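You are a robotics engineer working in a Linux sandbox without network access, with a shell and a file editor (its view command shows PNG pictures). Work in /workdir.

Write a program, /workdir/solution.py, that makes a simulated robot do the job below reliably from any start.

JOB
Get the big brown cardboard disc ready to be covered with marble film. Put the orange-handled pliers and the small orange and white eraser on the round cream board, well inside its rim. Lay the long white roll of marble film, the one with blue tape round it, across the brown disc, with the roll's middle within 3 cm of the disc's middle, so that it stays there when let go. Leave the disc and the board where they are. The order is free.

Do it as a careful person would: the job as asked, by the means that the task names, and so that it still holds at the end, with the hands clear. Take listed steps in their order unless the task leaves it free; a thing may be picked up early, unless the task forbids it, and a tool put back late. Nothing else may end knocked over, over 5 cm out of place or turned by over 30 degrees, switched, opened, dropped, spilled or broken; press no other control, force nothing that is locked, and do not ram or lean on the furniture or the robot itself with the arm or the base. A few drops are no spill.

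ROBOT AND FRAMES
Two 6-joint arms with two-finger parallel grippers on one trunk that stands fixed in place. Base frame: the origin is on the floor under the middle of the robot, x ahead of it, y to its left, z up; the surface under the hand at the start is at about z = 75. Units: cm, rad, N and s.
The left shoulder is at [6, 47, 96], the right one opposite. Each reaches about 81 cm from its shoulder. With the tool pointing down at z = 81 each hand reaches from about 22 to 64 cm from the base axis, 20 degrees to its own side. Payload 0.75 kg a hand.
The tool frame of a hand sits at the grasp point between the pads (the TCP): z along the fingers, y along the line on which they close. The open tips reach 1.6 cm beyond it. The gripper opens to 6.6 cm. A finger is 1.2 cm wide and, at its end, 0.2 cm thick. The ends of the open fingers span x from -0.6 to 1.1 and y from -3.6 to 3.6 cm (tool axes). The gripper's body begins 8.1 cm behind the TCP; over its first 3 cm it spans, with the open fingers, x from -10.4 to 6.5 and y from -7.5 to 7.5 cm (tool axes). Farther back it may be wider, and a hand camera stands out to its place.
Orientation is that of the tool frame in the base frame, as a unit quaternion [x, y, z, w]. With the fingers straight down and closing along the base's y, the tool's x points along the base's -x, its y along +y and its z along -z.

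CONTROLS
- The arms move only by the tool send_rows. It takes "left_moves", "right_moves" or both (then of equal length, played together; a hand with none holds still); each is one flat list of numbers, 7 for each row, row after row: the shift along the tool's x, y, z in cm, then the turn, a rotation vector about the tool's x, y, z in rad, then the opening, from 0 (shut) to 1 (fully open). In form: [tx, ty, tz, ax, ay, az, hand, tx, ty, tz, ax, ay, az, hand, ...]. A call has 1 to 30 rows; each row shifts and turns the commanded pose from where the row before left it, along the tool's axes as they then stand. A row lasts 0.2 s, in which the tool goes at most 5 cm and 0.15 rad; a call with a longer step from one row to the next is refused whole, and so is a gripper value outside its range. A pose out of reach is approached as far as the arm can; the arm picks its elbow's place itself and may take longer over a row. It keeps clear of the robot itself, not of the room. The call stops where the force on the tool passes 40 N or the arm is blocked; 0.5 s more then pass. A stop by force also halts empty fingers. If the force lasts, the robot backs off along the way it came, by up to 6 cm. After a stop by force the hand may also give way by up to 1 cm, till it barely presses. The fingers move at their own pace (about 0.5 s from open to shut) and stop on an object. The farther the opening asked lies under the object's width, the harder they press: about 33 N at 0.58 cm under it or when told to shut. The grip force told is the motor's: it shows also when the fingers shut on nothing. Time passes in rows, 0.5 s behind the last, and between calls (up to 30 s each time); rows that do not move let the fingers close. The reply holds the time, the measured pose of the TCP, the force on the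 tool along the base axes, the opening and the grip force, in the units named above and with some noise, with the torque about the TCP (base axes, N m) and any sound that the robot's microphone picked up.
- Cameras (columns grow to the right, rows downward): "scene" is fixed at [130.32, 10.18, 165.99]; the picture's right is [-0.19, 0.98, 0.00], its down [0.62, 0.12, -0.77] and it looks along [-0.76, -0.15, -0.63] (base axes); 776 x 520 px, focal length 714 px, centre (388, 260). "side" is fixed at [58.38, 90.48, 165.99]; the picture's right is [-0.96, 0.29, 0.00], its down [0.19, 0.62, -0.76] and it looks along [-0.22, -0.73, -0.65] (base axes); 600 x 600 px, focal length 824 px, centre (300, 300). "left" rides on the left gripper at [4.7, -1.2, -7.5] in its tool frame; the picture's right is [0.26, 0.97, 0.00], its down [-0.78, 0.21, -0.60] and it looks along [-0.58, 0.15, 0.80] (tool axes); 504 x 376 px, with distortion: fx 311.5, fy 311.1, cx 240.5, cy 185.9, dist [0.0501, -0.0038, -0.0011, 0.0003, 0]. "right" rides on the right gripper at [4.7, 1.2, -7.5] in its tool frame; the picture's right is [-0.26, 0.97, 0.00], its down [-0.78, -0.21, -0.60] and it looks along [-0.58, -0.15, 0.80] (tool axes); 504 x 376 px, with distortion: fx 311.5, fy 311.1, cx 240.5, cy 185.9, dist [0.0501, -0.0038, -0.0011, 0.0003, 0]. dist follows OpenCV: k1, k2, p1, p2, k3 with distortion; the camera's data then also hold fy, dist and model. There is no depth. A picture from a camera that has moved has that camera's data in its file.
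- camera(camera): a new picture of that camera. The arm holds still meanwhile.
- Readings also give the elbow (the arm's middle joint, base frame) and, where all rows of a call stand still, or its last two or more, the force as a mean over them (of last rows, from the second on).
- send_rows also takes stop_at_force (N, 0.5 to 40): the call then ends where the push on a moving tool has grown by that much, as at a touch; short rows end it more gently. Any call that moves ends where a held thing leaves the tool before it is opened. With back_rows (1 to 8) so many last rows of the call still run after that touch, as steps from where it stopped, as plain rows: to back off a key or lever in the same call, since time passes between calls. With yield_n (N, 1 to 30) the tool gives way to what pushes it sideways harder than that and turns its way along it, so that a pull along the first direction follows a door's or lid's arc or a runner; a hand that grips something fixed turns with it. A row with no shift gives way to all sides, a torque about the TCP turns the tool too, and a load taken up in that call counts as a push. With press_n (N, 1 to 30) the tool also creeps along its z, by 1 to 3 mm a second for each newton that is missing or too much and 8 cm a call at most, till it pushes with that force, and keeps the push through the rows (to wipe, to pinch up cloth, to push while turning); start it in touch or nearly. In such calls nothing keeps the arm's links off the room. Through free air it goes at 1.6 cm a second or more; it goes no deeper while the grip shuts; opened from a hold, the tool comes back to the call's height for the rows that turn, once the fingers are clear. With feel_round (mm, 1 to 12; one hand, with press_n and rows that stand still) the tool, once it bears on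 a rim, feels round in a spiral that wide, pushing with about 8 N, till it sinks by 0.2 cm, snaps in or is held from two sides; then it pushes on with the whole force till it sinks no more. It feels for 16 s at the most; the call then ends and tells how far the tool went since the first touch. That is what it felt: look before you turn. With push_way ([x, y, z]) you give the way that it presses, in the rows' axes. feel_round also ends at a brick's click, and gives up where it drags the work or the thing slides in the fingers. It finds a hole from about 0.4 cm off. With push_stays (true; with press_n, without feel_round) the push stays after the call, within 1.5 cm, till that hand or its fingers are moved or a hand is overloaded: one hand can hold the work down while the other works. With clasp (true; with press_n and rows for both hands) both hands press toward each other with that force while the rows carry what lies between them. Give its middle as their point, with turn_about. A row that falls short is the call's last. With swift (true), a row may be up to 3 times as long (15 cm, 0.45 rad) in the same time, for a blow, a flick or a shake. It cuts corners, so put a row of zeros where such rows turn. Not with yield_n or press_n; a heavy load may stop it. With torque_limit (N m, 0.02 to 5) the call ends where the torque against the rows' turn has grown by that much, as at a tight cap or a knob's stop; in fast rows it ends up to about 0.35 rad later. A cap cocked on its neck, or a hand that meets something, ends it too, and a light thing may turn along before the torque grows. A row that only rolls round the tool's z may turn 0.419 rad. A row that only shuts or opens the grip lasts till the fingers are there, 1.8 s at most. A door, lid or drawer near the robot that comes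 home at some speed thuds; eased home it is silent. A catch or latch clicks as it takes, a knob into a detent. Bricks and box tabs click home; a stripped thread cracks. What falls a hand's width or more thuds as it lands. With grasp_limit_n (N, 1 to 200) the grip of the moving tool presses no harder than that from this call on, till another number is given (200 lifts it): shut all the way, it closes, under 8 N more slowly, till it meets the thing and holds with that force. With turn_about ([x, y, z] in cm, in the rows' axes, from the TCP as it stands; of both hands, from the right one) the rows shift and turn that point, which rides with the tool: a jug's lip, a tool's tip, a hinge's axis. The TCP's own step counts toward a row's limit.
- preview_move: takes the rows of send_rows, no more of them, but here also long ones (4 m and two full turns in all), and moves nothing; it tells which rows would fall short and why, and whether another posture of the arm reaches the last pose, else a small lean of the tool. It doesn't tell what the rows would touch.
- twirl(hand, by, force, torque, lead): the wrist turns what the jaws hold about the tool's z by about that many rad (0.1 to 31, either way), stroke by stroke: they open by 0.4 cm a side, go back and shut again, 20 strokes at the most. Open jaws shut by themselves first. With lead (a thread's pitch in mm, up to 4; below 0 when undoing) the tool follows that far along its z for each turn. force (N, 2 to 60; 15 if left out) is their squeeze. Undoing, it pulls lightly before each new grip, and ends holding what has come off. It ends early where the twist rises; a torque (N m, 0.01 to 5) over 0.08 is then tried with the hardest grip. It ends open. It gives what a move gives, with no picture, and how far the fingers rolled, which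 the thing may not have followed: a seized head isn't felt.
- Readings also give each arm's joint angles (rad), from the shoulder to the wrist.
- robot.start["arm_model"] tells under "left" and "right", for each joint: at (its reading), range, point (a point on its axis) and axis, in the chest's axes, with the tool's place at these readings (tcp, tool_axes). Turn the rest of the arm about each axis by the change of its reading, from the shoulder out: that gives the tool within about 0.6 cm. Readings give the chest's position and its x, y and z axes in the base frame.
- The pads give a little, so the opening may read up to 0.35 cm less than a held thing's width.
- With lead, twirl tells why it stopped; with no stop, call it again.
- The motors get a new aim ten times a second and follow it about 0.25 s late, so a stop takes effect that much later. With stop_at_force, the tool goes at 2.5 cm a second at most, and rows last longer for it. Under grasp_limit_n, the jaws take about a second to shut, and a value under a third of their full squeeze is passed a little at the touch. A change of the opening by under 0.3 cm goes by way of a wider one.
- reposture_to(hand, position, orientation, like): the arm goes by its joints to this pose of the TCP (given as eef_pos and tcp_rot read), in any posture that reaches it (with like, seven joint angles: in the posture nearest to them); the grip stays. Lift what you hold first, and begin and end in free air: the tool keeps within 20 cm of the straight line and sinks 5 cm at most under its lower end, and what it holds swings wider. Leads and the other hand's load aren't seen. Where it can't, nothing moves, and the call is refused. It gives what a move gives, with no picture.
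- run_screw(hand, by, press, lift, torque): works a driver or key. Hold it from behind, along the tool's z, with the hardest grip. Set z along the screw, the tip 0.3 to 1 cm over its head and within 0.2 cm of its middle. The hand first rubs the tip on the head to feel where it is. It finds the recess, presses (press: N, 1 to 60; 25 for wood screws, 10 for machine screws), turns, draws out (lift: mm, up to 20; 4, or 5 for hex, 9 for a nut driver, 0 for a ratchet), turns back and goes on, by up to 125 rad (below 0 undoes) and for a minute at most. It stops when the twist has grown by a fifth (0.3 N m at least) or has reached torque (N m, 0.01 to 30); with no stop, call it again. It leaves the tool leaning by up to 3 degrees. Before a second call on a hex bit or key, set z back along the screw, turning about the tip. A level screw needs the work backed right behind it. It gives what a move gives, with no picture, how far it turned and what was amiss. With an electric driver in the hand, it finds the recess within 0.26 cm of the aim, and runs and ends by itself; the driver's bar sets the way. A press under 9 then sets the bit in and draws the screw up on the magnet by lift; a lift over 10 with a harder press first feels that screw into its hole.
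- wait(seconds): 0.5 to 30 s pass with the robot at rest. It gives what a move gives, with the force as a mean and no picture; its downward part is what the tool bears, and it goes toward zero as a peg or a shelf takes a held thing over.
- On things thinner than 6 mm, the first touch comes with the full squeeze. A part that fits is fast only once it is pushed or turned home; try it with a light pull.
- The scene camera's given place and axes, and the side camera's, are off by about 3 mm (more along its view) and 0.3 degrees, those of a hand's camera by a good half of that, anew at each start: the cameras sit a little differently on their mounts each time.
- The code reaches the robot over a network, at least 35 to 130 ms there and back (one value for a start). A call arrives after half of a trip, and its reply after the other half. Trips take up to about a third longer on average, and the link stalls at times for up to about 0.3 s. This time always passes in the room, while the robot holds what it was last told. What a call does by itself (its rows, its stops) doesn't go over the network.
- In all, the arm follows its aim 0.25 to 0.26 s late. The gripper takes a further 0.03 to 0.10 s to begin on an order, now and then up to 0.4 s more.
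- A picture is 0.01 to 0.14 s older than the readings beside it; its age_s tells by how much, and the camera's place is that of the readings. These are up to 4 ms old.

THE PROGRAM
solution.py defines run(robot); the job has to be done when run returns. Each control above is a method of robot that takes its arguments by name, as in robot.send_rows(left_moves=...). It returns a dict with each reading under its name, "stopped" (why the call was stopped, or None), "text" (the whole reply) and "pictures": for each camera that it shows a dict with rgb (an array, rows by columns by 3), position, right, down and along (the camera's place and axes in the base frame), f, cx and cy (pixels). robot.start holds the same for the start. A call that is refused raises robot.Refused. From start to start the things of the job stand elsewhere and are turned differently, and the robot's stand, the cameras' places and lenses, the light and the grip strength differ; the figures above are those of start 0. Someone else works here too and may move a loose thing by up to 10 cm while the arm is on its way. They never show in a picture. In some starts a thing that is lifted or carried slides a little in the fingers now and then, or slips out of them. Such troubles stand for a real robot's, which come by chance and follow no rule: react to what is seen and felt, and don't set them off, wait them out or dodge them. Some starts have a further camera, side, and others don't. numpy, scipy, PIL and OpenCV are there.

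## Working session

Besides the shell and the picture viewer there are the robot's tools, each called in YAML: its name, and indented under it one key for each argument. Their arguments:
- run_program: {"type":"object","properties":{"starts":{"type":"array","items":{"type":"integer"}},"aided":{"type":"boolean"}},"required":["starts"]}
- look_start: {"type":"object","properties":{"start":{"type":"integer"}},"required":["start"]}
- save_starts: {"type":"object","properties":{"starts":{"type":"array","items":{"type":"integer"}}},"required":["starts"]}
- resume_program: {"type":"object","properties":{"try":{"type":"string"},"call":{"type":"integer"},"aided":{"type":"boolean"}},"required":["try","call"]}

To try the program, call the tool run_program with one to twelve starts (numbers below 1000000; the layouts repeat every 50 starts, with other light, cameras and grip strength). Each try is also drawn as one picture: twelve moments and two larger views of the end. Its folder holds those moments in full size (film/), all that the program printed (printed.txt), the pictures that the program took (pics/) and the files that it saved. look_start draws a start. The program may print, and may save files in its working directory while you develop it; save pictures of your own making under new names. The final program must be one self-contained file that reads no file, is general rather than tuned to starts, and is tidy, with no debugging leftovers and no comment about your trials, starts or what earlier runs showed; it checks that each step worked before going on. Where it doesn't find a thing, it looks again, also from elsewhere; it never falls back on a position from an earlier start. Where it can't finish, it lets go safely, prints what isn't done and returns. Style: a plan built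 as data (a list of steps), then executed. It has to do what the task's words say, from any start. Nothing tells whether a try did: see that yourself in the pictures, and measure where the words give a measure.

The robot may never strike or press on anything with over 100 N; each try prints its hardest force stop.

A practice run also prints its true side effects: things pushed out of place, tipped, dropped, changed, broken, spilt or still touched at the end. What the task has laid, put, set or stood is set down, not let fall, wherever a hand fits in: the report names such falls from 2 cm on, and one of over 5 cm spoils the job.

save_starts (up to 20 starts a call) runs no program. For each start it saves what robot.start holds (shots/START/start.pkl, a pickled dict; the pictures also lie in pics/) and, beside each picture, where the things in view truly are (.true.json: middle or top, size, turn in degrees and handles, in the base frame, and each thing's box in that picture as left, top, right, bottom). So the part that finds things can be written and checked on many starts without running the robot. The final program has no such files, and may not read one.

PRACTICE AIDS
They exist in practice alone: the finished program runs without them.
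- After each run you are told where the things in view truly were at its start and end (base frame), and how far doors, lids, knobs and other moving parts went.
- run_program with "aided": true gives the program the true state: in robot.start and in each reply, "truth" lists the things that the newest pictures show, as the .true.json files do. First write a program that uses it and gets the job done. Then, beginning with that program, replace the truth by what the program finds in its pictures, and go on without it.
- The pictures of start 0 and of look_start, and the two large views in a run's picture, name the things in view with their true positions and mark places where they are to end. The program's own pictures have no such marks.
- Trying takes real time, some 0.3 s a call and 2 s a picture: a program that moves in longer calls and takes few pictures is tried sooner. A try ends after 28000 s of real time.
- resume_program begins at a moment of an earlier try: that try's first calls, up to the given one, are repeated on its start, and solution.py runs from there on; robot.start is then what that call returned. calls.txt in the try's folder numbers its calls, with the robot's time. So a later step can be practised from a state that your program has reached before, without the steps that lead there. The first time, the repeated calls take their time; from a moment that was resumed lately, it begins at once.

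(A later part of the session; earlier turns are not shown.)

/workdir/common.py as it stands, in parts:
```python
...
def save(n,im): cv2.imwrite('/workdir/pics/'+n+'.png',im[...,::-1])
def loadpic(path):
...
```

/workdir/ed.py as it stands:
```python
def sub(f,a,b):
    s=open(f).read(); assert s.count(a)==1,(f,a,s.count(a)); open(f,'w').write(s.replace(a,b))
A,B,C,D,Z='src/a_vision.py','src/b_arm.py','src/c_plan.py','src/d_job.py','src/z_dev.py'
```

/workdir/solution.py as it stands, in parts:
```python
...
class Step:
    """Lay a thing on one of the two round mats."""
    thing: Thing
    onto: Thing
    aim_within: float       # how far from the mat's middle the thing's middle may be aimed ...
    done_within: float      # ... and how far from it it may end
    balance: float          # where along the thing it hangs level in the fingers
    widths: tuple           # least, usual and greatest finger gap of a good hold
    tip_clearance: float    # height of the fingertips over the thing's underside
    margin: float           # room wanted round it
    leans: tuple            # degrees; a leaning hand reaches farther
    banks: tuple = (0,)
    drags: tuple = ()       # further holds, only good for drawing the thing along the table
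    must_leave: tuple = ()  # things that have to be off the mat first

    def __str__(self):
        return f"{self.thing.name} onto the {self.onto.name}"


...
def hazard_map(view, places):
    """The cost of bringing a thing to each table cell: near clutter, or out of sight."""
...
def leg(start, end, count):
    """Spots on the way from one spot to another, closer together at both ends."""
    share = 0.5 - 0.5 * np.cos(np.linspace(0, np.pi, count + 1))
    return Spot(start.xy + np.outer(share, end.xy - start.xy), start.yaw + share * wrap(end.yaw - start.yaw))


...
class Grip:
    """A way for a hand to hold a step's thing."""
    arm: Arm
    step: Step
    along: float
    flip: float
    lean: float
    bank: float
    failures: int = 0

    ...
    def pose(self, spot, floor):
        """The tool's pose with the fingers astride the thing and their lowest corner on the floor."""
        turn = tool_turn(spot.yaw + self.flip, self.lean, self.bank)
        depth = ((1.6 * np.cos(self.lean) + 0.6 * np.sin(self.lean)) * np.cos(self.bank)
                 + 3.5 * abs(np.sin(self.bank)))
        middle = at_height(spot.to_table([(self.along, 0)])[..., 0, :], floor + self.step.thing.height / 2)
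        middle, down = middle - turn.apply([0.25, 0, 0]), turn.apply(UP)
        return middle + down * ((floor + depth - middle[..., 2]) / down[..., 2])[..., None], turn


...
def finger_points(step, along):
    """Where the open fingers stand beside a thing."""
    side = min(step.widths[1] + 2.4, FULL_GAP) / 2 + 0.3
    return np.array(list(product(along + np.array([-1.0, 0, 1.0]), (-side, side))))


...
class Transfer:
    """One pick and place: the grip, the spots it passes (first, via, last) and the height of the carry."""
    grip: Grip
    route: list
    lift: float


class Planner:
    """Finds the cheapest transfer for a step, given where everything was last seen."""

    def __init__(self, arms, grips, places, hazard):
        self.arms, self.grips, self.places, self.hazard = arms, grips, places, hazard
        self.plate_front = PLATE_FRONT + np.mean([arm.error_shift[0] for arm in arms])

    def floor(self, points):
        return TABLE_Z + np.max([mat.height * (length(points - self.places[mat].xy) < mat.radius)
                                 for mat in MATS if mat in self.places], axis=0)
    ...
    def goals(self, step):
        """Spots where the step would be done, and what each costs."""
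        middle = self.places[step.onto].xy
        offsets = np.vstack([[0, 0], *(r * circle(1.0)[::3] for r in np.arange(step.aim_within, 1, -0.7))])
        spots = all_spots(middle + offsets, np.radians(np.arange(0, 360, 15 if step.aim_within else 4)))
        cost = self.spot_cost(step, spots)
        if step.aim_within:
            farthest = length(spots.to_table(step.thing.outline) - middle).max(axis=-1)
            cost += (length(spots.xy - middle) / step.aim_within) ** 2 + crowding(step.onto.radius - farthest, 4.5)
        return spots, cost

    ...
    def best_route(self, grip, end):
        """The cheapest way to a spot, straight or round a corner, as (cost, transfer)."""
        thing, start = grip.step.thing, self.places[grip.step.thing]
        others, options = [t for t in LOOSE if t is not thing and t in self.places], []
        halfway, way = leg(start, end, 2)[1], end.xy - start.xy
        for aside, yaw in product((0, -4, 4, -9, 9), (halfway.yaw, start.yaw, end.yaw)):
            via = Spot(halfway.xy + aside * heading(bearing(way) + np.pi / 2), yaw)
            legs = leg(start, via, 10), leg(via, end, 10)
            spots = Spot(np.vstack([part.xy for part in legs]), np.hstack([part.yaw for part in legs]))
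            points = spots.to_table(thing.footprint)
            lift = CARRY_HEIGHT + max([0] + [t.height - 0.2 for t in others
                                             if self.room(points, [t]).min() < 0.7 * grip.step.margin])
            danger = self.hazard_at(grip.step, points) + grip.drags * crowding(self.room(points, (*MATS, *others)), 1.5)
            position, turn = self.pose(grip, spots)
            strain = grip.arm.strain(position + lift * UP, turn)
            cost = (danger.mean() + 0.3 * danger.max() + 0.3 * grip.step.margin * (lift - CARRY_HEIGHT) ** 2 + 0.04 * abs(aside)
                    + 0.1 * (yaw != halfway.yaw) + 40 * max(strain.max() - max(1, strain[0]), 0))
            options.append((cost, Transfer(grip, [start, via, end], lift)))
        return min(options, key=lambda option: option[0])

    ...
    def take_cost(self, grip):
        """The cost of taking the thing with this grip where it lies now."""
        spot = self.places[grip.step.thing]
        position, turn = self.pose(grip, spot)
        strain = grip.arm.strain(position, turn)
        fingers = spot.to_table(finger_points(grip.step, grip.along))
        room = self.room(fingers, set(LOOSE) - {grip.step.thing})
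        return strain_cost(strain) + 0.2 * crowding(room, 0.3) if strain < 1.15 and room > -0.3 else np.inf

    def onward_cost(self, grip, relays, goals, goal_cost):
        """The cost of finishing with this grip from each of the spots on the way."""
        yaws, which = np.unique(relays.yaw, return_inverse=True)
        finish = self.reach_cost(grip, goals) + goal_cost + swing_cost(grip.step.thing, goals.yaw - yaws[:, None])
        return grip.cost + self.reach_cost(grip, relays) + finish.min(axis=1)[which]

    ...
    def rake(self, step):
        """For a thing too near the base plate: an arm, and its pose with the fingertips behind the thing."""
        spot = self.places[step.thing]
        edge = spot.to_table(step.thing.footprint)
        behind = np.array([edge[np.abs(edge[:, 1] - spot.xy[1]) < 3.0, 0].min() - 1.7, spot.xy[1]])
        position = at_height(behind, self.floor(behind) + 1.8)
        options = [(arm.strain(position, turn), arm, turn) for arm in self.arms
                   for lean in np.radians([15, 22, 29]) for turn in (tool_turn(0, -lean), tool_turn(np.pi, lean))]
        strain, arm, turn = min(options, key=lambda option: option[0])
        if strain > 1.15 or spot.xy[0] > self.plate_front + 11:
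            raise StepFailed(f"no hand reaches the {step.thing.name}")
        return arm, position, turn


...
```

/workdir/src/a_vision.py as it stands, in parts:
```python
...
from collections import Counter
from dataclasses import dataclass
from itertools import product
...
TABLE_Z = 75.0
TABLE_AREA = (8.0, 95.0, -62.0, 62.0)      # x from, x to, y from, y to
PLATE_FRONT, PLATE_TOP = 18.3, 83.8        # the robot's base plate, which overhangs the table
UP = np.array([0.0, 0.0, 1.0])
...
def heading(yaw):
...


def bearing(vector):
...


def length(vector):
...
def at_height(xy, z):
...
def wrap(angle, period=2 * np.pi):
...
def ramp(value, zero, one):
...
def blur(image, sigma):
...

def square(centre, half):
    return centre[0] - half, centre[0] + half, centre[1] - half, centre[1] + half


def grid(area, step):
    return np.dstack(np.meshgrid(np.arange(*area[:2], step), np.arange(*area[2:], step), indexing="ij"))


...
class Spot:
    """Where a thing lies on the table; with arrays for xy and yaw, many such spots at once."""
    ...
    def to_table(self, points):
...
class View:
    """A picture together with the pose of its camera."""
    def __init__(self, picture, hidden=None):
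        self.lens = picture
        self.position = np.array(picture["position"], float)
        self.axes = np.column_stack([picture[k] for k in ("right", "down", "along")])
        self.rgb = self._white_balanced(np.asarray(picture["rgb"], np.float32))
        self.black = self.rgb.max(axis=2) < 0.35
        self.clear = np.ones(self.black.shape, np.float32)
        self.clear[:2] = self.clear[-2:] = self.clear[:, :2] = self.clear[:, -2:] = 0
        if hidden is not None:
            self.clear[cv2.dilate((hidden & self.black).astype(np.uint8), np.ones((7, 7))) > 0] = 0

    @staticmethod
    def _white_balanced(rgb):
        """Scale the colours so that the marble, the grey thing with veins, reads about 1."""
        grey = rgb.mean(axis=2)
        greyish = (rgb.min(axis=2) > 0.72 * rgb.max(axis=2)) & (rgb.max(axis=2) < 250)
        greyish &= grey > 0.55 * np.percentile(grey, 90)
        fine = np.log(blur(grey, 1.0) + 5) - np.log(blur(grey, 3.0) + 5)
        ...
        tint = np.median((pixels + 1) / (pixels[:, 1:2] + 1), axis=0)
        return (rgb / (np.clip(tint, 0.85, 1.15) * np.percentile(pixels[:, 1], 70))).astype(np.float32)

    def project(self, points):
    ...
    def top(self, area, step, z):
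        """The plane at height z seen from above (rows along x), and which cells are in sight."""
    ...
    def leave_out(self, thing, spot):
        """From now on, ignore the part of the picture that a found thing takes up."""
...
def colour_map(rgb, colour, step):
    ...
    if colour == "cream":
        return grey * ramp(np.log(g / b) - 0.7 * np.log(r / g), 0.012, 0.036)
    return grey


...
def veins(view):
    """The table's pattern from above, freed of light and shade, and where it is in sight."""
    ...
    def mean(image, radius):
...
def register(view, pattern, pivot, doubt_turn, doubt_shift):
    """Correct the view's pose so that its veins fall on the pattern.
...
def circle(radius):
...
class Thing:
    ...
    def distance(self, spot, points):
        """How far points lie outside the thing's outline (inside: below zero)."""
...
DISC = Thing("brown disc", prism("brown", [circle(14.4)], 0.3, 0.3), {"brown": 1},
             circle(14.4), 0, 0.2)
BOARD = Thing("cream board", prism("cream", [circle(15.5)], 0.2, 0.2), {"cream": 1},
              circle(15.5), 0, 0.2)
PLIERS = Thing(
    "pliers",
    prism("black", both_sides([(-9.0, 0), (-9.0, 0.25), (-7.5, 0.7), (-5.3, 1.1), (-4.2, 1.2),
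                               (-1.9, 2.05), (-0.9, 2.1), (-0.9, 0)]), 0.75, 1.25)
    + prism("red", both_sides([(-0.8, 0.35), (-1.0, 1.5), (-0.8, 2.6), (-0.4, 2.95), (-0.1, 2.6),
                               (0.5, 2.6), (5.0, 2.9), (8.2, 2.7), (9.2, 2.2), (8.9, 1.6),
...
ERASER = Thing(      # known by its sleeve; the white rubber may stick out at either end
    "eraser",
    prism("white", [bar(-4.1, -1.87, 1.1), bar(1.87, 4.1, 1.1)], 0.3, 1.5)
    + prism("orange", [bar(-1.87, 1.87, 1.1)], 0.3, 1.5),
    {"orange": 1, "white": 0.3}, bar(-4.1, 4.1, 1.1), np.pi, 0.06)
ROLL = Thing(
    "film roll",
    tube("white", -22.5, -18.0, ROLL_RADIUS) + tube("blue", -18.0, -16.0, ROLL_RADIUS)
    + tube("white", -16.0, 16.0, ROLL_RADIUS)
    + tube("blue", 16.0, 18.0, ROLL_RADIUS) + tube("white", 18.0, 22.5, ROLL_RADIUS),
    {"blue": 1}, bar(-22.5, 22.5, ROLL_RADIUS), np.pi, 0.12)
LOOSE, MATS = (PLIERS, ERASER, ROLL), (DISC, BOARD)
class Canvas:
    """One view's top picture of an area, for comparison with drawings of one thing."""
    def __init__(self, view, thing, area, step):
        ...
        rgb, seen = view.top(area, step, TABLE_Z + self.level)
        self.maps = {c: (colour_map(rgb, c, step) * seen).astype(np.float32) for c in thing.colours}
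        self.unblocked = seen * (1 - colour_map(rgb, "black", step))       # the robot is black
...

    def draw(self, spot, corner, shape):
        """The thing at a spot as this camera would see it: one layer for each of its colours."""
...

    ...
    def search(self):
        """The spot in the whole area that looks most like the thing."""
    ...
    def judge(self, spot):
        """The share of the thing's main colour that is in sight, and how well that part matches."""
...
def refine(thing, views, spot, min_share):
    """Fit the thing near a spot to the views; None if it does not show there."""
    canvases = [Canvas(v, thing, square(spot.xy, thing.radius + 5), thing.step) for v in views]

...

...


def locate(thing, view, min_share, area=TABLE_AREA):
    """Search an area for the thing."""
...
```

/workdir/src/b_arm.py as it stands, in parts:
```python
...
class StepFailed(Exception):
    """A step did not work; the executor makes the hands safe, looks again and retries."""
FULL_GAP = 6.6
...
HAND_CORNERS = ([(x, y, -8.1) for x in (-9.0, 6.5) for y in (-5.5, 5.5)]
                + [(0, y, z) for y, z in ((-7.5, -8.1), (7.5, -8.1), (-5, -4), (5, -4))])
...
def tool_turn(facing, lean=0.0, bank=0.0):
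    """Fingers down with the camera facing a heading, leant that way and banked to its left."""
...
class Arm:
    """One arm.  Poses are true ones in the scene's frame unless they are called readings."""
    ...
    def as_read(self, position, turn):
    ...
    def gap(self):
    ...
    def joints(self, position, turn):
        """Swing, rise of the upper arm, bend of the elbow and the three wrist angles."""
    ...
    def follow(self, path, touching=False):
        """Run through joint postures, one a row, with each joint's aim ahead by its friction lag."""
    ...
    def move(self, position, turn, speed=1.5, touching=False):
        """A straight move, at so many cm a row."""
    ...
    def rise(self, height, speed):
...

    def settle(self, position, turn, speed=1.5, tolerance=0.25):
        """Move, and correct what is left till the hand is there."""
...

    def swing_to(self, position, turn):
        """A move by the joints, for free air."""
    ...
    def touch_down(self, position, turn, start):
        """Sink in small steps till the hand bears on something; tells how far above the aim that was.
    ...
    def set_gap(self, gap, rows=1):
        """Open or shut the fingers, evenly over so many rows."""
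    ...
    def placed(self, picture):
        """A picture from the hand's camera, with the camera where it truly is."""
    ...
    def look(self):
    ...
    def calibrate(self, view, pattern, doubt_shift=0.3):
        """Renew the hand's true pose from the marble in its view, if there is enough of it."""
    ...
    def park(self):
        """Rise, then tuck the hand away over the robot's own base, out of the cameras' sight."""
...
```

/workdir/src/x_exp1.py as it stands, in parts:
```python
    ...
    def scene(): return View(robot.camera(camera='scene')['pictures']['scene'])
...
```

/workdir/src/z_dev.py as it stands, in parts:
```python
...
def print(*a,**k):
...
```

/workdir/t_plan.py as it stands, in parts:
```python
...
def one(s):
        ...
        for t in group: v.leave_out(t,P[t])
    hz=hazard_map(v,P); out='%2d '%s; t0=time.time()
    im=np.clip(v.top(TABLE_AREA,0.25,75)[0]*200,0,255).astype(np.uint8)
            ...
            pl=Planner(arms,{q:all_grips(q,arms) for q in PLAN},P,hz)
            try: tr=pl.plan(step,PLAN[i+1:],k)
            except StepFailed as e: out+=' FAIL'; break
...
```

View /workdir/pics/dbg.png

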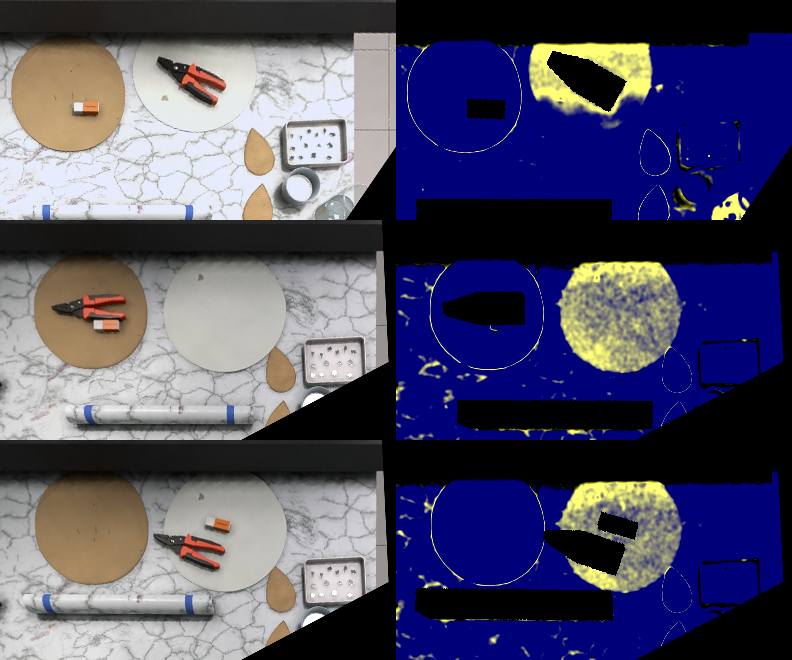

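```bash
cd /workdir && cp -r src src_v2 && python3 - <<'EOF'
from ed import *
sub(A,'''        self.rgb = self._white_balanced(np.asarray(picture["rgb"], np.float32))
''','''        raw = np.asarray(picture["rgb"], np.float32)
        self.white = self._marble_colour(raw).astype(np.float32)
        self.rgb = raw / self.white
''')
sub(A,'''    def _white_balanced(rgb):
        """Scale the colours so that the marble, the grey thing with veins, reads about 1."""
''','''    def _marble_colour(rgb):
        """The colour of the marble, the grey thing with veins, which serves as white."""
''')
sub(A,'''        return (rgb / (np.clip(tint, 0.85, 1.15) * np.percentile(pixels[:, 1], 70))).astype(np.float32)
''','''        return np.clip(tint, 0.85, 1.15) * max(np.percentile(pixels[:, 1], 70), 1.0)
''')
sub(A,'''        return grey * ramp(np.log(g / b) - 0.7 * np.log(r / g), 0.012, 0.036)
''','''        tint = grey * (np.log(g / b) - 0.7 * np.log(r / g))     # faint, and fainter in some cameras
        full = np.clip(np.percentile(blur(tint, 1.0 / step), 90), 0.018, 0.04)
        return ramp(tint, 0.3 * full, 0.8 * full)
''')
sub(A,'''        self.maps = {c:''','''        if "cream" in thing.colours:
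            seen &= blur(np.float32((rgb * view.white).max(axis=2) > 246), 0.5 / step) < 0.1     # glare
        self.maps = {c:''')
sub(A,'''def grid(area, step):''','''def around(points, margin):
    low, high = np.min(points, axis=0) - margin, np.max(points, axis=0) + margin
    return low[0], high[0], low[1], high[1]


def grid(area, step):''')
sub(A,'''def square(centre, half):
    return centre[0] - half, centre[0] + half, centre[1] - half, centre[1] + half


''','')
sub(A,'square(spot.xy, thing.radius + 5)','around([spot.xy], thing.radius + 5)')
sub(A,'def locate(thing, view, min_share, area=TABLE_AREA):','def locate(thing, view, min_share, area=TABLE_AREA):')
EOF
cat > src/c_plan.py <<'EOF'


# ---------------------------------------------------------------- the plan

@dataclass(frozen=True)
class Step:
    """Lay a thing on one of the two round mats."""
    thing: Thing
    onto: Thing
    aim_within: float       # how far from the mat's middle the thing's middle may be aimed ...
    done_within: float      # ... and how far from it it may end
    balance: float          # where along the thing it hangs level in the fingers
    widths: tuple           # least, usual and greatest finger gap of a good hold
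    tip_clearance: float    # height of the fingertips over the thing's underside
    margin: float           # room wanted round it
    leans: tuple            # degrees; a leaning hand reaches farther
    banks: tuple = (0,)
    drags: tuple = ()       # further holds, only good for drawing the thing along the table
    must_leave: tuple = ()  # things that have to be off the mat first

    def __str__(self):
        return f"{self.thing.name} onto the {self.onto.name}"


PLAN = [
    Step(PLIERS, onto=BOARD, aim_within=4.2, done_within=6.0, balance=-0.2,
         widths=(4.9, 5.9, 6.3), tip_clearance=0.25, margin=1.8, leans=(0, 10, 18, 25)),
    Step(ERASER, onto=BOARD, aim_within=5.2, done_within=6.2, balance=0.0,
         widths=(0.8, 2.2, 2.7), tip_clearance=0.25, margin=1.6, leans=(0, 10, 18, 25)),
    Step(ROLL, onto=DISC, aim_within=0.0, done_within=1.8, balance=0.0,
         widths=(3.3, 4.2, 4.6), tip_clearance=0.4, margin=3.2, leans=(0, 10, 20, 29),
         banks=(0, -8, 8, -15, 15), drags=(-18, -13, -8, 8, 13, 18), must_leave=(PLIERS, ERASER)),
]


# ---------------------------------------------------------------- what is in the way

HAZARD_STEP = 0.4


def crowding(room, wanted):
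    return 20 * np.maximum(1 - room / wanted, 0) ** 2


def cell_index(points):
    shape = np.diff(TABLE_AREA)[::2] // HAZARD_STEP
    index = np.round((points - TABLE_AREA[::2]) / HAZARD_STEP).clip(0, shape - 1).astype(int)
    return index[..., 0], index[..., 1]


class Surroundings:
    """Where clutter stands on the table and where no camera has looked, from the first views that show it."""

    def __init__(self, views, places):
        self.cells = grid(TABLE_AREA, HAZARD_STEP)
        self.unseen = self.cells[..., 0] > PLATE_FRONT + 4
        clutter = np.zeros_like(self.unseen)
        for view in views:
            rgb, seen = view.top(TABLE_AREA, HAZARD_STEP, TABLE_Z)
            bright = rgb.max(axis=2)
            odd = seen & self.unseen & ((bright < 0.25) | (rgb.min(axis=2) < 0.62 * bright))
            _, labels, stats, _ = cv2.connectedComponentsWithStats(np.uint8(odd))
            points = self.cells[odd & (stats[labels, cv2.CC_STAT_AREA] >= 6)]
            for height in np.arange(0, 4.1, 0.25):      # one picture does not tell how high they are
                share = height / (view.position[2] - TABLE_Z)
                clutter[cell_index(points + share * (view.position[:2] - points))] = True
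            self.unseen &= bright == 0
        for thing, spot in places.items():
            clutter &= thing.distance(spot, self.cells) > 0
        self.hazard = np.maximum(crowding(self.distance_to(clutter), 4.5),
                                 0.05 * crowding(self.distance_to(self.unseen), 4.0))

    @staticmethod
    def distance_to(mask):
        outside, inside = (cv2.distanceTransform(np.uint8(m), cv2.DIST_L2, 5).clip(0, 99) for m in (~mask, mask))
        return HAZARD_STEP * (outside - inside)

    def unseen_near(self, point, radius):
        return self.cells[self.unseen & (length(self.cells - point) < radius)]

    def cost(self, points):
        """The cost of bringing each set of points so near to clutter or to ground that is out of sight."""
        return self.hazard[cell_index(points)].max(axis=-1)


# ---------------------------------------------------------------- how to do a step

CARRY_HEIGHT = 2.7          # low, so that a thing that slips out hardly falls
CROSSING_HEIGHT = 3.7       # where the way passes over another thing
RELAY_COST = 4.0            # of setting a thing down on the way, to take it again from nearer by
MAX_STRAIN = 1.15


def strain_cost(strain):
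    return np.where(strain < MAX_STRAIN, 1.5 * strain ** 2 + 40 * np.maximum(strain - 1, 0), np.inf)


def swing_cost(thing, angle):
    angle = np.abs(wrap(angle))
    return 0.04 * thing.radius * angle * (1 + angle)


def all_spots(points, yaws):
    return Spot(np.repeat(points, len(yaws), axis=0), np.tile(yaws, len(points)))


def leg(start, end, count):
    """Spots on the way from one spot to another, closer together at both ends."""
    share = 0.5 - 0.5 * np.cos(np.linspace(0, np.pi, count + 1))
    return Spot(start.xy + np.outer(share, end.xy - start.xy), start.yaw + share * wrap(end.yaw - start.yaw))


@dataclass
class Grip:
    """A way for a hand to hold a step's thing."""
    arm: Arm
    step: Step
    along: float
    flip: float
    lean: float
    bank: float
    failures: int = 0

    @property
    def drags(self):
        return self.along != self.step.balance

    @property
    def plain(self):
        return not self.drags and abs(self.bank) < 0.2

    @property
    def cost(self):
        return (3.0 * self.lean ** 2 + 35 * self.bank ** 2 + 0.05 * abs(self.along - self.step.balance)
                + 0.3 * self.failures ** 3)

    def pose(self, spot, floor):
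        """The tool's pose with the fingers astride the thing and their lowest corner on the floor."""
        turn = tool_turn(spot.yaw + self.flip, self.lean, self.bank)
        depth = ((1.6 * np.cos(self.lean) + 0.6 * np.sin(self.lean)) * np.cos(self.bank)
                 + 3.5 * abs(np.sin(self.bank)))
        middle = at_height(spot.to_table([(self.along, 0)])[..., 0, :], floor + self.step.thing.height / 2)
        middle, down = middle - turn.apply([0.25, 0, 0]), turn.apply(UP)
        return middle + down * ((floor + depth - middle[..., 2]) / down[..., 2])[..., None], turn


def all_grips(step, arms):
    ways = product(arms, (step.balance, *step.drags), (0, np.pi), np.radians(step.leans), np.radians(step.banks))
    return [Grip(arm, step, along, flip, lean, bank) for arm, along, flip, lean, bank in ways]


def finger_points(step, along):
    """Where the open fingers stand beside a thing."""
    side = min(step.widths[1] + 2.4, FULL_GAP) / 2 + 0.3
    return np.array(list(product(along + np.array([-1.0, 0, 1.0]), (-side, side))))


def covered(step, spots):
    """Points that the thing and the fingers take up when it is set down at the spots."""
    return spots.to_table(np.vstack([step.thing.footprint, finger_points(step, step.balance)]))


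@dataclass
class Transfer:
    """One pick and place: the grip, the spots it passes (first, via, last) and the height of the carry."""
    grip: Grip
    route: list
    lift: float


@dataclass
class Planner:
    """Finds the cheapest transfer for a step, given where everything was last seen."""
    arms: list
    grips: dict
    places: dict
    surroundings: Surroundings

    @property
    def plate_front(self):
        return PLATE_FRONT + np.mean([arm.error_shift[0] for arm in self.arms])

    def floor(self, points):
        return TABLE_Z + np.max([mat.height * (length(points - self.places[mat].xy) < mat.radius)
                                 for mat in MATS if mat in self.places], axis=0)

    def pose(self, grip, spot):
        return grip.pose(spot, self.floor(spot.to_table(finger_points(grip.step, grip.along))).max(axis=-1))

    def room(self, step, points, things=LOOSE):
        """The least distance from each set of points to any thing but the step's own."""
        others = [thing for thing in things if thing in self.places and thing is not step.thing]
        return np.min([np.full(points.shape[:-2], 99.0)]
                      + [thing.distance(self.places[thing], points).min(axis=-1) for thing in others], axis=0)

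    def hazard(self, step, points):
        off_plate = points[..., 0].min(axis=-1) - self.plate_front
        return self.surroundings.cost(points) + np.minimum(crowding(off_plate, step.margin + 0.8), 30)

    def reach_cost(self, grip, spots):
        position, turn = self.pose(grip, spots)
        corners = np.stack([position + turn.apply(corner) for corner in HAND_CORNERS], axis=-2)
        return (strain_cost(grip.arm.strain(position, turn))
                + 0.15 * np.minimum(self.surroundings.cost(corners[..., :2]), 20))

    def take_cost(self, grip):
        """The cost of taking the thing with this grip where it lies now."""
        spot = self.places[grip.step.thing]
        room = self.room(grip.step, spot.to_table(finger_points(grip.step, grip.along)))
        return self.reach_cost(grip, spot) + 0.2 * crowding(room, 0.5) if room > -0.3 else np.inf

    def spot_cost(self, step, spots):
        points = covered(step, spots)
        room = self.room(step, points)
        return np.where(room > 0.3, self.hazard(step, points) + crowding(room, step.margin), np.inf)

    def goals(self, step):
        """Spots where the step would be done, and what each costs."""
        middle = self.places[step.onto].xy
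        offsets = np.vstack([[0, 0], *(r * circle(1.0)[::3] for r in np.arange(step.aim_within, 1, -0.7))])
        spots = all_spots(middle + offsets, np.radians(np.arange(0, 360, 15 if step.aim_within else 4)))
        cost = self.spot_cost(step, spots)
        if step.aim_within:
            off_rim = step.onto.radius - length(spots.to_table(step.thing.outline) - middle).max(axis=-1)
            cost += (length(spots.xy - middle) / step.aim_within) ** 2 + crowding(off_rim, 4.5)
        return spots, cost

    def has_room(self, step):
        return np.isfinite(self.goals(step)[1]).any()

    def relays(self, step):
        """Spots on the way to the mat where the thing could be set down for another grip, and their costs."""
        start, middle = self.places[step.thing], self.places[step.onto].xy
        points = grid(around([start.xy, middle], 8), 2).reshape(-1, 2)
        turns = np.arange(-30, 31, 10) if step.drags else np.arange(-60, 61, 20)
        spots = all_spots(points[length(points - start.xy) > 3], start.yaw + np.radians(turns))
        footprint = spots.to_table(step.thing.footprint)
        if step.drags:
            uneven = crowding(self.room(step, footprint, MATS), 2.0)
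        else:
            uneven = 4 * np.ptp(self.floor(footprint), axis=1)
        cramped = 1.5 * ramp(spots.xy[:, 0] - self.plate_front, 16, 8)
        way_on = np.max([self.surroundings.cost(footprint + share * (middle - spots.xy)[:, None])
                         for share in np.linspace(0.1, 0.8, 8)], axis=0)
        return spots, self.spot_cost(step, spots) + uneven + cramped + 0.7 * way_on

    def onward_cost(self, grip, relays, goals, goal_cost):
        """The cost of finishing with this grip from each of the spots on the way."""
        yaws, which = np.unique(relays.yaw, return_inverse=True)
        finish = self.reach_cost(grip, goals) + goal_cost + swing_cost(grip.step.thing, goals.yaw - yaws[:, None])
        return grip.cost + self.reach_cost(grip, relays) + finish.min(axis=1)[which]

    def best_route(self, grip, end):
        """The cheapest way to a spot, straight or round a corner, as (cost, transfer)."""
        step, start = grip.step, self.places[grip.step.thing]
        halfway, sideways = leg(start, end, 2)[1], heading(bearing(end.xy - start.xy) + np.pi / 2)
        options = []
        for aside, yaw in product((0, -4, 4, -9, 9), (halfway.yaw, start.yaw, end.yaw)):
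            via = Spot(halfway.xy + aside * sideways, yaw)
            legs = leg(start, via, 10), leg(via, end, 10)
            spots = Spot(np.vstack([part.xy for part in legs]), np.hstack([part.yaw for part in legs]))
            points = spots.to_table(step.thing.footprint)
            danger, room = self.hazard(step, points), self.room(step, points)
            lift = CARRY_HEIGHT if room.min() > 0.7 * step.margin else CROSSING_HEIGHT
            if grip.drags:
                danger += crowding(self.room(step, points, LOOSE + MATS), 1.5)
            elif step.thing is not ROLL:
                danger += crowding(self.room(step, points, [ROLL]), 1.5)
            position, turn = self.pose(grip, spots)
            strain = grip.arm.strain(position + lift * UP, turn)
            cost = (danger.mean() + 0.5 * danger.max() + 1.2 * step.margin * ramp(room.min(), step.margin, -1)
                    + 0.04 * abs(aside) + 0.1 * (yaw != halfway.yaw) + 40 * max(strain.max() - max(1, strain[0]), 0))
            options.append((cost, Transfer(grip, [start, via, end], lift)))
        return min(options, key=lambda option: option[0])

    def wishes(self, step, leaving):
        """The ground that another step's goals cover, and their costs once some things have moved on."""
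        cleared = replace(self, places={t: spot for t, spot in self.places.items() if t not in leaving})
        spots, cost = cleared.goals(step)
        cost += np.min([self.reach_cost(grip, spots) + grip.cost + min(self.take_cost(grip), RELAY_COST)
                        for grip in self.grips[step] if grip.plain], axis=0)
        cost = np.minimum(cost, 1e3)
        good = cost < cost.min() + 20
        return covered(step, spots[good]), cost[good] - cost.min(), step.margin

    @staticmethod
    def room_left(step, spot, wishes):
        """What the other steps would cost, with this step's thing at a spot."""
        return sum(np.min(cost + crowding(step.thing.distance(spot, points).min(axis=-1), margin))
                   for points, cost, margin in wishes)

    def plan(self, step, open_steps, moves_made):
        """A transfer to the step's goal or to a spot on the way; None if no grip takes the thing."""
        start, grips = self.places[step.thing], self.grips[step]
        (goals, goal_cost), (relays, relay_cost) = self.goals(step), self.relays(step)
        relay_cost += RELAY_COST * (1 + moves_made ** 2) + np.min(
            [self.onward_cost(grip, relays, goals, goal_cost) for grip in grips if grip.plain], axis=0)
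        options = []
        for grip in grips:
            take = self.take_cost(grip) + grip.cost
            if take == np.inf:
                continue
            for spots, cost in ((relays, relay_cost), (goals, goal_cost))[:2 - grip.drags]:
                total = take + cost + self.reach_cost(grip, spots) + swing_cost(step.thing, spots.yaw - start.yaw)
                options += [(total[k], grip, spots[k]) for k in np.argsort(total)[:120] if total[k] < np.inf]
        leaving = [other.thing for other in open_steps]
        wishes = [self.wishes(other, leaving) for other in open_steps
                  if other is not step and {other.thing, other.onto} <= set(self.places)]
        options.sort(key=lambda option: option[0])
        options = [(cost + self.room_left(step, end, wishes), grip, end) for cost, grip, end in options[:800]]
        best_cost, best = np.inf, None
        for cost, grip, end in sorted(options, key=lambda option: option[0])[:150]:
            if cost < best_cost:
                extra, transfer = self.best_route(grip, end)
                if cost + extra < best_cost:
                    best_cost, best = cost + extra, transfer
        return best

    def rake(self, step):
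        """For a thing too near the base plate: an arm, and its pose with the fingertips behind the thing."""
        spot = self.places[step.thing]
        edge = spot.to_table(step.thing.footprint)
        behind = np.array([edge[np.abs(edge[:, 1] - spot.xy[1]) < 3.0, 0].min() - 1.7, spot.xy[1]])
        position = at_height(behind, self.floor(behind) + 1.8)
        options = [(arm.strain(position, turn), arm, turn) for arm in self.arms
                   for lean in np.radians([15, 22, 29]) for turn in (tool_turn(0, -lean), tool_turn(np.pi, lean))]
        strain, arm, turn = min(options, key=lambda option: option[0])
        if strain > MAX_STRAIN or spot.xy[0] > self.plate_front + 11:
            raise StepFailed(f"no hand reaches the {step.thing.name}")
        return arm, position, turn
EOF
sed -i 's/^from dataclasses import dataclass$/from dataclasses import dataclass, replace/' src/a_vision.py
cat > src/d_job.py <<'EOF'


# ---------------------------------------------------------------- doing it

MAX_ROUNDS = 32
STRAY = 14.0                # how far from its known way a thing is looked for
RAKE_LENGTH = 7.0
SEARCH_POINTS = ((35, -15), (35, 15), (58, -15), (58, 15))


class Job:
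    def __init__(self, robot, plan):
        self.robot, self.plan = robot, plan
        self.arms = [Arm(robot, "left"), Arm(robot, "right")]
        self.grips = {step: all_grips(step, self.arms) for step in plan}
        self.places, self.trails, self.overviews, self.surroundings = {}, {}, [], None
        self.moves, self.in_the_way = Counter(), set()
        self.pattern = veins(View(robot.start["pictures"]["scene"]))[0]
        for arm in self.arms:
            arm.calibrate(arm.placed(robot.start["pictures"][arm.name]), self.pattern, doubt_shift=1.5)

    # ------------------------------------------------------------ looking

    def picture(self, camera):
        return View(self.robot.camera(camera=camera)["pictures"][camera])

    def overview(self, point):
        """A picture of the table round a point, from high up with the nearer hand."""
        arm = min(self.arms, key=lambda arm: length(point - arm.shoulder[:2]))
        way = point - arm.shoulder[:2]
        inward = -np.sign(arm.shoulder[1])
        facing = inward * np.clip(inward * bearing(way), 0.1, 1.4)
        place = arm.shoulder[:2] + np.clip(length(way) - 10, 28, 42) * heading(facing)
        arm.swing_to(at_height(place, TABLE_Z + 28), tool_turn(facing))
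        view = arm.calibrate(arm.look(), self.pattern)
        arm.park()
        return view

    def further_views(self):
        """Views from elsewhere, for things that the scene camera does not show."""
        if "side" in self.robot.start["pictures"]:
            view = self.picture("side")
            register(view, self.pattern, view.position, 0.02, 1.0)
            yield view
        for thing in LOOSE + MATS:
            for point in self.trails.get(thing, SEARCH_POINTS):
                if thing not in self.places:
                    yield self.overview(np.array(point, float))

    def find_things(self, view):
        for group, min_share in ((LOOSE, 0.6), (MATS, 0.3)):
            for thing in group:
                area = around(self.trails[thing], thing.radius + STRAY) if thing in self.trails else TABLE_AREA
                spot = self.places.get(thing) or locate(thing, view, min_share, area)
                if spot:
                    self.places[thing], self.trails[thing] = spot, [spot.xy]
            for thing in set(group) & set(self.places):
                view.leave_out(thing, self.places[thing])
        return len(self.places) == len(LOOSE + MATS)

    def survey(self):
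        """With the hands out of the way, find everything anew and see what stands round it."""
        for arm in self.arms:
            arm.park()
        scene, self.places = self.picture("scene"), {}
        complete = self.find_things(scene)
        self.pattern = veins(scene)[0]
        if not complete:
            any(self.find_things(view) for view in self.further_views())
        self.surroundings = Surroundings([scene, *self.overviews], self.places)
        if DISC in self.places and not self.overviews:
            unseen = self.surroundings.unseen_near(self.places[DISC].xy, ROLL.radius + 9)
            if len(unseen):
                self.overviews.append(self.overview(unseen.mean(axis=0)))
                self.find_things(self.overviews[-1])
                self.surroundings = Surroundings([scene, *self.overviews], self.places)

    def lies_on(self, thing, mat):
        return mat.distance(self.places[mat], self.places[thing].to_table(thing.footprint)).min() < 0

    def neighbours(self, thing, within):
        points = self.places[thing].to_table(thing.footprint)
        return {other for other in LOOSE if other in self.places and other is not thing
                and other.distance(self.places[other], points).min() < within}

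    def is_done(self, step):
        if not {step.thing, step.onto} <= set(self.places) or step.thing in self.in_the_way:
            return False
        spot, middle = self.places[step.thing], self.places[step.onto].xy
        off_rim = step.onto.radius - length(spot.to_table(step.thing.outline) - middle).max()
        return (length(spot.xy - middle) <= step.done_within and (off_rim > 1.8 or not step.aim_within)
                and not self.neighbours(step.thing, -1.0))

    def can_begin(self, step):
        return ({step.thing, step.onto} <= set(self.places)
                and not any(self.lies_on(thing, step.onto) for thing in step.must_leave if thing in self.places))

    def recheck(self, thing, spot, view):
        """The thing's spot as the hand's camera sees it from near by."""
        if thing is ROLL:
            found = refine(thing, [view, self.picture("scene")], spot, 0.25)
        else:
            found = (refine(thing, [view], spot, 0.25)
                     or locate(thing, view, 0.25, around([spot.xy], thing.radius + 4)))
        if found:
            found.yaw = spot.yaw + wrap(found.yaw - spot.yaw, thing.period)
        if not found or length(found.to_table(thing.outline) - spot.to_table(thing.outline)).max() > 2.5:
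            raise StepFailed(f"the {thing.name} is no longer where it was seen")
        return found

    # ------------------------------------------------------------ handling

    def approach(self, planner, transfer):
        """Bring the open hand just over the thing, looking as it goes."""
        grip, thing = transfer.grip, transfer.grip.step.thing
        arm, spot = grip.arm, transfer.route[0]
        position, turn = planner.pose(grip, spot)
        back = -turn.apply(UP)
        arm.set_gap(FULL_GAP)
        arm.swing_to(position + 17.0 * back, turn)
        arm.calibrate(arm.look(), self.pattern)
        arm.settle(position + 9.0 * back, turn)
        spot = self.recheck(thing, spot, arm.calibrate(arm.look(), self.pattern))
        position, turn = planner.pose(grip, spot)
        if max(arm.strain(position, turn), arm.strain(*planner.pose(grip, transfer.route[-1]))) > MAX_STRAIN + 0.1:
            raise StepFailed(f"the {arm.name} arm does not reach as far as was planned")
        arm.move(position + 5.5 * UP, turn, 1.0)
        arm.move(position + max(3.2, thing.height + 0.5) * UP, turn, 0.7)
        transfer.route[0] = self.recheck(thing, spot, arm.look())

    def take(self, planner, transfer):
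        """Feel for the surface and shut the fingers just over it."""
        grip, step, arm = transfer.grip, transfer.grip.step, transfer.grip.arm
        position, turn = planner.pose(grip, transfer.route[0])
        arm.set_gap(step.widths[1] + 2.4)
        for aside in (0, 0.35, -0.35):
            aim = position + aside * turn.apply([0, 1, 0])
            arm.move(aim + 2.5 * UP, turn, 0.6)
            surface = arm.touch_down(aim, turn, 1.9)
            if surface < 0.7:
                break
            arm.rise(2.5 - surface, 0.6)
        else:
            arm.error_shift = arm.error_shift - 0.25 * UP
            raise StepFailed(f"a finger met something beside the {step.thing.name}")
        arm.ease_up(step.tip_clearance)
        arm.set_gap(0, rows=6)
        arm.set_gap(0)
        if not self.holds(grip):
            arm.set_gap(step.widths[1] + 2.4, rows=4)
            raise StepFailed(f"the fingers missed the {step.thing.name}")
        arm.error_shift = arm.error_shift - surface * UP

    @staticmethod
    def holds(grip):
        return grip.arm.opening == 0 and grip.step.widths[0] <= grip.arm.gap() <= grip.step.widths[2]

    def carry(self, grip, route, lift):
        """Lift the thing and carry it level through the spots of a route."""
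        arm, step = grip.arm, grip.step
        level = TABLE_Z + lift + step.tip_clearance
        arm.settle(*grip.pose(route[0], level), 0.4, tolerance=0.4)
        for start, end in zip(route, route[1:]):
            if not self.holds(grip):
                raise StepFailed(f"the {step.thing.name} slipped")
            sweep = length(end.to_table(step.thing.outline) - start.to_table(step.thing.outline)).max()
            arm.follow(arm.joints(*arm.as_read(*grip.pose(leg(start, end, 2 + int(sweep))[1:], level))))

    def set_down(self, planner, grip, spot):
        """Lower the thing till it bears, then open the fingers slowly and only a little."""
        arm, step = grip.arm, grip.step
        position, turn = planner.pose(grip, spot)
        position = position + step.tip_clearance * UP
        arm.settle(position + 2.2 * UP, turn, 0.6, tolerance=0.4)
        arm.touch_down(position, turn, 1.6)
        arm.rise(0.12, 1.0)
        arm.set_gap(max(arm.gap(), step.widths[0]) + 1.4, rows=10)

    def perform(self, planner, transfer):
        grip = transfer.grip
        self.trails[grip.step.thing] = [spot.xy for spot in reversed(transfer.route)]
        try:
            self.approach(planner, transfer)
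            self.take(planner, transfer)
            self.carry(grip, transfer.route, transfer.lift)
            self.set_down(planner, grip, transfer.route[-1])
        except StepFailed:
            grip.failures += 1
            self.let_go(planner, transfer)
            raise

    def let_go(self, planner, transfer):
        """After a mishap, set down whatever is still between the fingers, if it can be where it was taken."""
        grip, arm = transfer.grip, transfer.grip.arm
        if arm.opening > 0 or arm.gap() < 0.5:
            return
        position, turn = arm.pose()
        yaw = bearing(turn.apply([0, 1, 0])) - np.pi / 2 - grip.flip
        spot = Spot(position[:2] - grip.along * heading(yaw), yaw)
        try:
            if self.holds(grip):
                self.carry(grip, [spot, transfer.route[0]], transfer.lift)
                spot = transfer.route[0]
            self.set_down(planner, grip, spot)
        except StepFailed:
            arm.set_gap(arm.gap() + 1.4, rows=10)

    def rake_out(self, planner, step):
        """Draw a thing away from the base plate with the half-open fingers."""
        arm, position, turn = planner.rake(step)
        back = -turn.apply(UP)
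        arm.set_gap(2.0)
        arm.swing_to(position + (4.0, 0, 0) + 15.0 * back, turn)
        arm.calibrate(arm.look(), self.pattern)
        arm.settle(position + 4.0 * back, turn, 0.8)
        arm.touch_down(position, turn, 1.9)
        arm.ease_up(0.4)
        arm.move(arm.pose()[0] + (RAKE_LENGTH, 0, 0), turn, 0.4)
        arm.move(arm.pose()[0] - (1.0, 0, 0), turn, 0.4)

    # ------------------------------------------------------------ the executor

    def work_on(self, step, open_steps):
        planner = Planner(self.arms, self.grips, self.places, self.surroundings)
        self.in_the_way.discard(step.thing)
        if not planner.has_room(step):
            self.in_the_way = {other for other in LOOSE if other in self.places and self.lies_on(other, step.onto)}
            raise StepFailed(f"there is no room for the {step.thing.name}")
        transfer = planner.plan(step, open_steps, self.moves[step])
        if transfer:
            print(f"{step}: {transfer.grip.arm.name} hand, from {transfer.route[0]} to {transfer.route[-1]}")
            self.perform(planner, transfer)
            self.moves[step] += 1
        elif self.neighbours(step.thing, 1.8):
            self.in_the_way = self.neighbours(step.thing, 1.8)
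            raise StepFailed(f"there is no room for the fingers beside the {step.thing.name}")
        else:
            print(f"{step}: no grip takes it at {self.places[step.thing]}")
            self.rake_out(planner, step)

    def open_steps(self):
        self.survey()
        return [step for step in self.plan if not self.is_done(step)]

    def execute(self):
        """Work till two fresh looks, some seconds apart, show every step done; returns the steps that are not."""
        failures, open_steps = Counter(), self.plan
        for rounds_left in range(MAX_ROUNDS, -1, -1):
            step = None
            try:
                open_steps = self.open_steps()
                if not open_steps:
                    self.robot.wait(seconds=4.0)
                    open_steps = self.open_steps()
                if not open_steps or not rounds_left:
                    break
                step = min(filter(self.can_begin, open_steps), key=lambda s: failures[s] // 3, default=None)
                if step is None:
                    raise StepFailed("not everything was found")
                self.work_on(step, open_steps)
            except StepFailed as failure:
                failures[step] += 1
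                print(f"Looking again, because {failure}.")
                if failures[None] > 3:
                    break
        return open_steps


def run(robot):
    left_over = Job(robot, PLAN).execute()
    for step in left_over:
        print(f"Not done: {step}.")
    if not left_over:
        print("All steps are done.")
EOF
python3 - <<'EOF'
from ed import *
sub(B,'''    def settle(self,''','''    def ease_up(self, height):
        """Come just clear of a surface that the hand bears on; a small rise is apt to stick."""
        position, turn = self.pose()
        for _ in range(4):
            self.move(position + height * UP, turn)
            if self.pose()[0][2] > position[2] + 0.5 * height:
                break

    def settle(self,''')
sub('t_plan.py','hz=hazard_map(v,P)','hz=Surroundings([v],P)')
sub('t_plan.py','PLAN[i+1:],k)','PLAN[i:],k)')
sub('t_plan.py',"    def draw(","    im[cv2.resize(hz.hazard,im.shape[1::-1])>19]=(255,120,120)\n    def draw(")
EOF
python3 t_vis.py; python3 t_dbg.py; time python3 t_plan.py 0 20
```

```text
pliers mean [ 0.79 -0.41  0.59  0.95] min [-0.02 -0.86 -0.23  0.92] max [1.02 0.05 1.53 0.97]
eraser mean [-0.12  0.89 -0.14  0.89] min [-0.52  0.65 -4.84  0.76] max [0.35 1.22 3.46 0.95]
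film roll mean [-0.03 -0.12 -0.03  0.83] min [-0.38 -0.49 -0.49  0.68] max [0.47 0.61 0.63 0.88]
brown disc mean [ 0.    0.   14.77  0.91] min [  0.     0.   -89.87   0.8 ] max [ 0.    0.   90.    0.96]
cream board mean [-0.15 -0.21  6.44  0.91] min [ -0.64  -0.83 -89.7    0.77] max [ 0.33  0.94 89.93  1.  ]
runs/010_start10/pics/059_scene.png (24.0, 11.5) at 0 deg None None
runs/010_start7/pics/004_scene.png (30.8, 19.0) at 0 deg (30.5, 18.9) at 1 deg 0.9307978749275208
runs/010_start7/pics/298_scene.png (30.8, 19.0) at 0 deg (30.4, 18.9) at 1 deg 0.9348133206367493
 0 | pR l10 t20 h3.7 | pL l 0 t4 h2.7 d2.8 | eR l25 t20 h2.7 | eL l 0 t3 h2.7 d4.5 | fR l29 b t6 h2.7 d0.0 18s
 1 | pR l18 t30 h3.7 d4.2 | eR l10 t0 h2.7 | eLf l18 t45 h3.7 d4.5 | fR l20 b a-18 t0 h2.7 | fR l20 t2 h2.7 d0.0 15s
 2 | pR l25 t20 h3.7 | pLf l10 t10 h2.7 d2.1 | eR l18 t14 h2.7 d5.2 | fR l10 a-18 t10 h2.7 | fR l10 t12 h2.7 d0.0 18s
 3 | pR l25 t40 h3.7 | pLf l10 t5 h2.7 d4.2 | eLf l25 t30 h3.7 d4.5 | fR l29 b t6 h2.7 d0.0 15s
 4 | pR l25 t15 h3.7 d3.5 | eR l25 t15 h2.7 d3.8 | fR l20 b a-13 t10 h2.7 | fR l20 t0 h2.7 d0.0 13s
 5 | pR l25 t0 h3.7 d3.5 | eR l25 t15 h2.7 d5.2 | fR l29 b t14 h2.7 d0.0 10s
 6 | pR l25 t31 h3.7 d3.5 | eLf l18 t46 h3.7 d4.5 | fLf l29 b t10 h2.7 d0.0 9s
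 7 | pR l25 t0 h3.7 | pLf l 0 t1 h2.7 d2.1 | eLf l25 t14 h2.7 d5.2 | fLf l29 b t18 h2.7 d0.0 13s
 8 | pLf l25 t31 h3.7 d2.1 | eLf l25 t17 h2.7 d5.2 | fLf l29 b a13 t10 h2.7 | fLf l29 b t20 h2.7 d0.0 13s
 9 | pR l25 t0 h3.7 | pLf l10 t30 h2.7 d2.1 | eLf l25 t15 h2.7 d5.2 | fR l29 t10 h2.7 d0.0 14s
10 | pR l18 t31 h3.7 d4.2 | eR l18 t0 h2.7 | eLf l25 t30 h3.7 d3.8 | fR l20 b a-18 t0 h2.7 | fR l20 t6 h2.7 d0.0 10s
11 | pLf l25 t16 h3.7 d2.1 | eLf l25 t10 h2.7 d5.2 | fLf l20 b a13 t10 h2.7 | fLf l29 b t0 h2.7 d0.0 10s
12 | pR l25 t0 h3.7 | pLf l 0 t30 h2.7 d4.2 | eR l18 t14 h2.7 d5.2 | fR l20 t18 h2.7 d0.0 12s
13 | pR l25 t0 h3.7 d4.2 | eR l25 t17 h2.7 d5.2 | fR l20 a-8 t10 h2.7 | fR l29 t28 h3.7 d0.0 11s
14 | pR l25 t1 h3.7 d3.5 | eR l18 t20 h2.7 | eL l 0 t6 h2.7 d4.5 | fLf l29 b t14 h2.7 d0.0 9s
15 | pLf l25 t30 h3.7 d2.1 | eLf l25 t29 h2.7 d5.2 | fR l29 b t10 h2.7 d0.0 10s
16 | pR l25 t1 h3.7 d3.5 | eR l25 t15 h2.7 d5.2 | fR l20 b a-18 t0 h2.7 | fR l20 b t18 h2.7 d0.0 10s
17 | pR l18 t14 h3.7 d2.8 | eR l25 t13 h2.7 d5.2 | fR l20 b a-13 t10 h2.7 | fR l20 t8 h2.7 d0.0 10s
18 | pR l10 t0 h3.7 | pL l 0 t0 h2.7 d2.8 | eR l25 t15 h2.7 d5.2 | fR l20 b a-18 t30 h2.7 | fR l 0 t0 h2.7 d0.0 18s
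19 | pR l 0 t0 h3.7 | pLf l10 t0 h2.7 d2.8 | eR l10 t20 h2.7 | eLf l25 t19 h2.7 d4.5 | fR l29 b t10 h2.7 d0.0 14s
real	2m40.997s
user	4m48.477s
sys	0m3.111s
```

```bash
cd /workdir && cat > t_dbg.py <<'EOF'
import sys,glob
exec(open('src/a_vision.py').read())
from common import loadpic,save
ims=[]
for f in sorted(glob.glob('runs/010_start10/pics/*scene.png'))[1:12:2]:
    v=View(loadpic(f))
    for t in LOOSE:
        s=locate(t,v,.6)
        if s: v.leave_out(t,s)
    c=Canvas(v,BOARD,around([(25,12)],30),0.25); s=c.search(); r=refine(BOARD,[v],s,0.05); print(f,s,r,r and r.match, r and c.judge(r))
    rgb=v.top(c.area,.25,75)[0]
    ims.append(np.vstack([np.clip(rgb*200,0,255)[70:,20:-20],np.dstack([c.maps['cream']*255]*2+[c.seen*120])[70:,20:-20]]).astype(np.uint8))
save('dbg',np.hstack(ims))
EOF
python3 t_dbg.py
```

```text
runs/010_start10/pics/004_scene.png (23.0, 11.2) at 0 deg (25.6, 11.6) at -4 deg 0.9837337136268616 (np.float32(0.27712235), np.float32(0.93120205))
runs/010_start10/pics/130_scene.png (24.0, 11.2) at 0 deg (25.6, 11.4) at 1 deg 1.0527125597000122 (np.float32(0.15102077), np.float32(1.0329931))
runs/010_start10/pics/204_scene.png (24.2, 11.2) at 0 deg (25.6, 11.4) at 1 deg 1.0068868398666382 (np.float32(0.31345853), np.float32(0.9748482))
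runs/010_start10/pics/281_scene.png (24.5, 11.2) at 0 deg (25.9, 11.4) at -1 deg 1.0150158405303955 (np.float32(0.28821734), np.float32(0.9915267))
runs/010_start10/pics/341_scene.png (24.2, 11.2) at 0 deg (25.7, 11.4) at -3 deg 1.0118333101272583 (np.float32(0.18701403), np.float32(0.94120795))
runs/010_start10/pics/460_scene.png (23.8, 11.0) at 0 deg (26.0, 11.3) at -10 deg 0.986318826675415 (np.float32(0.23968044), np.float32(0.95031464))
```

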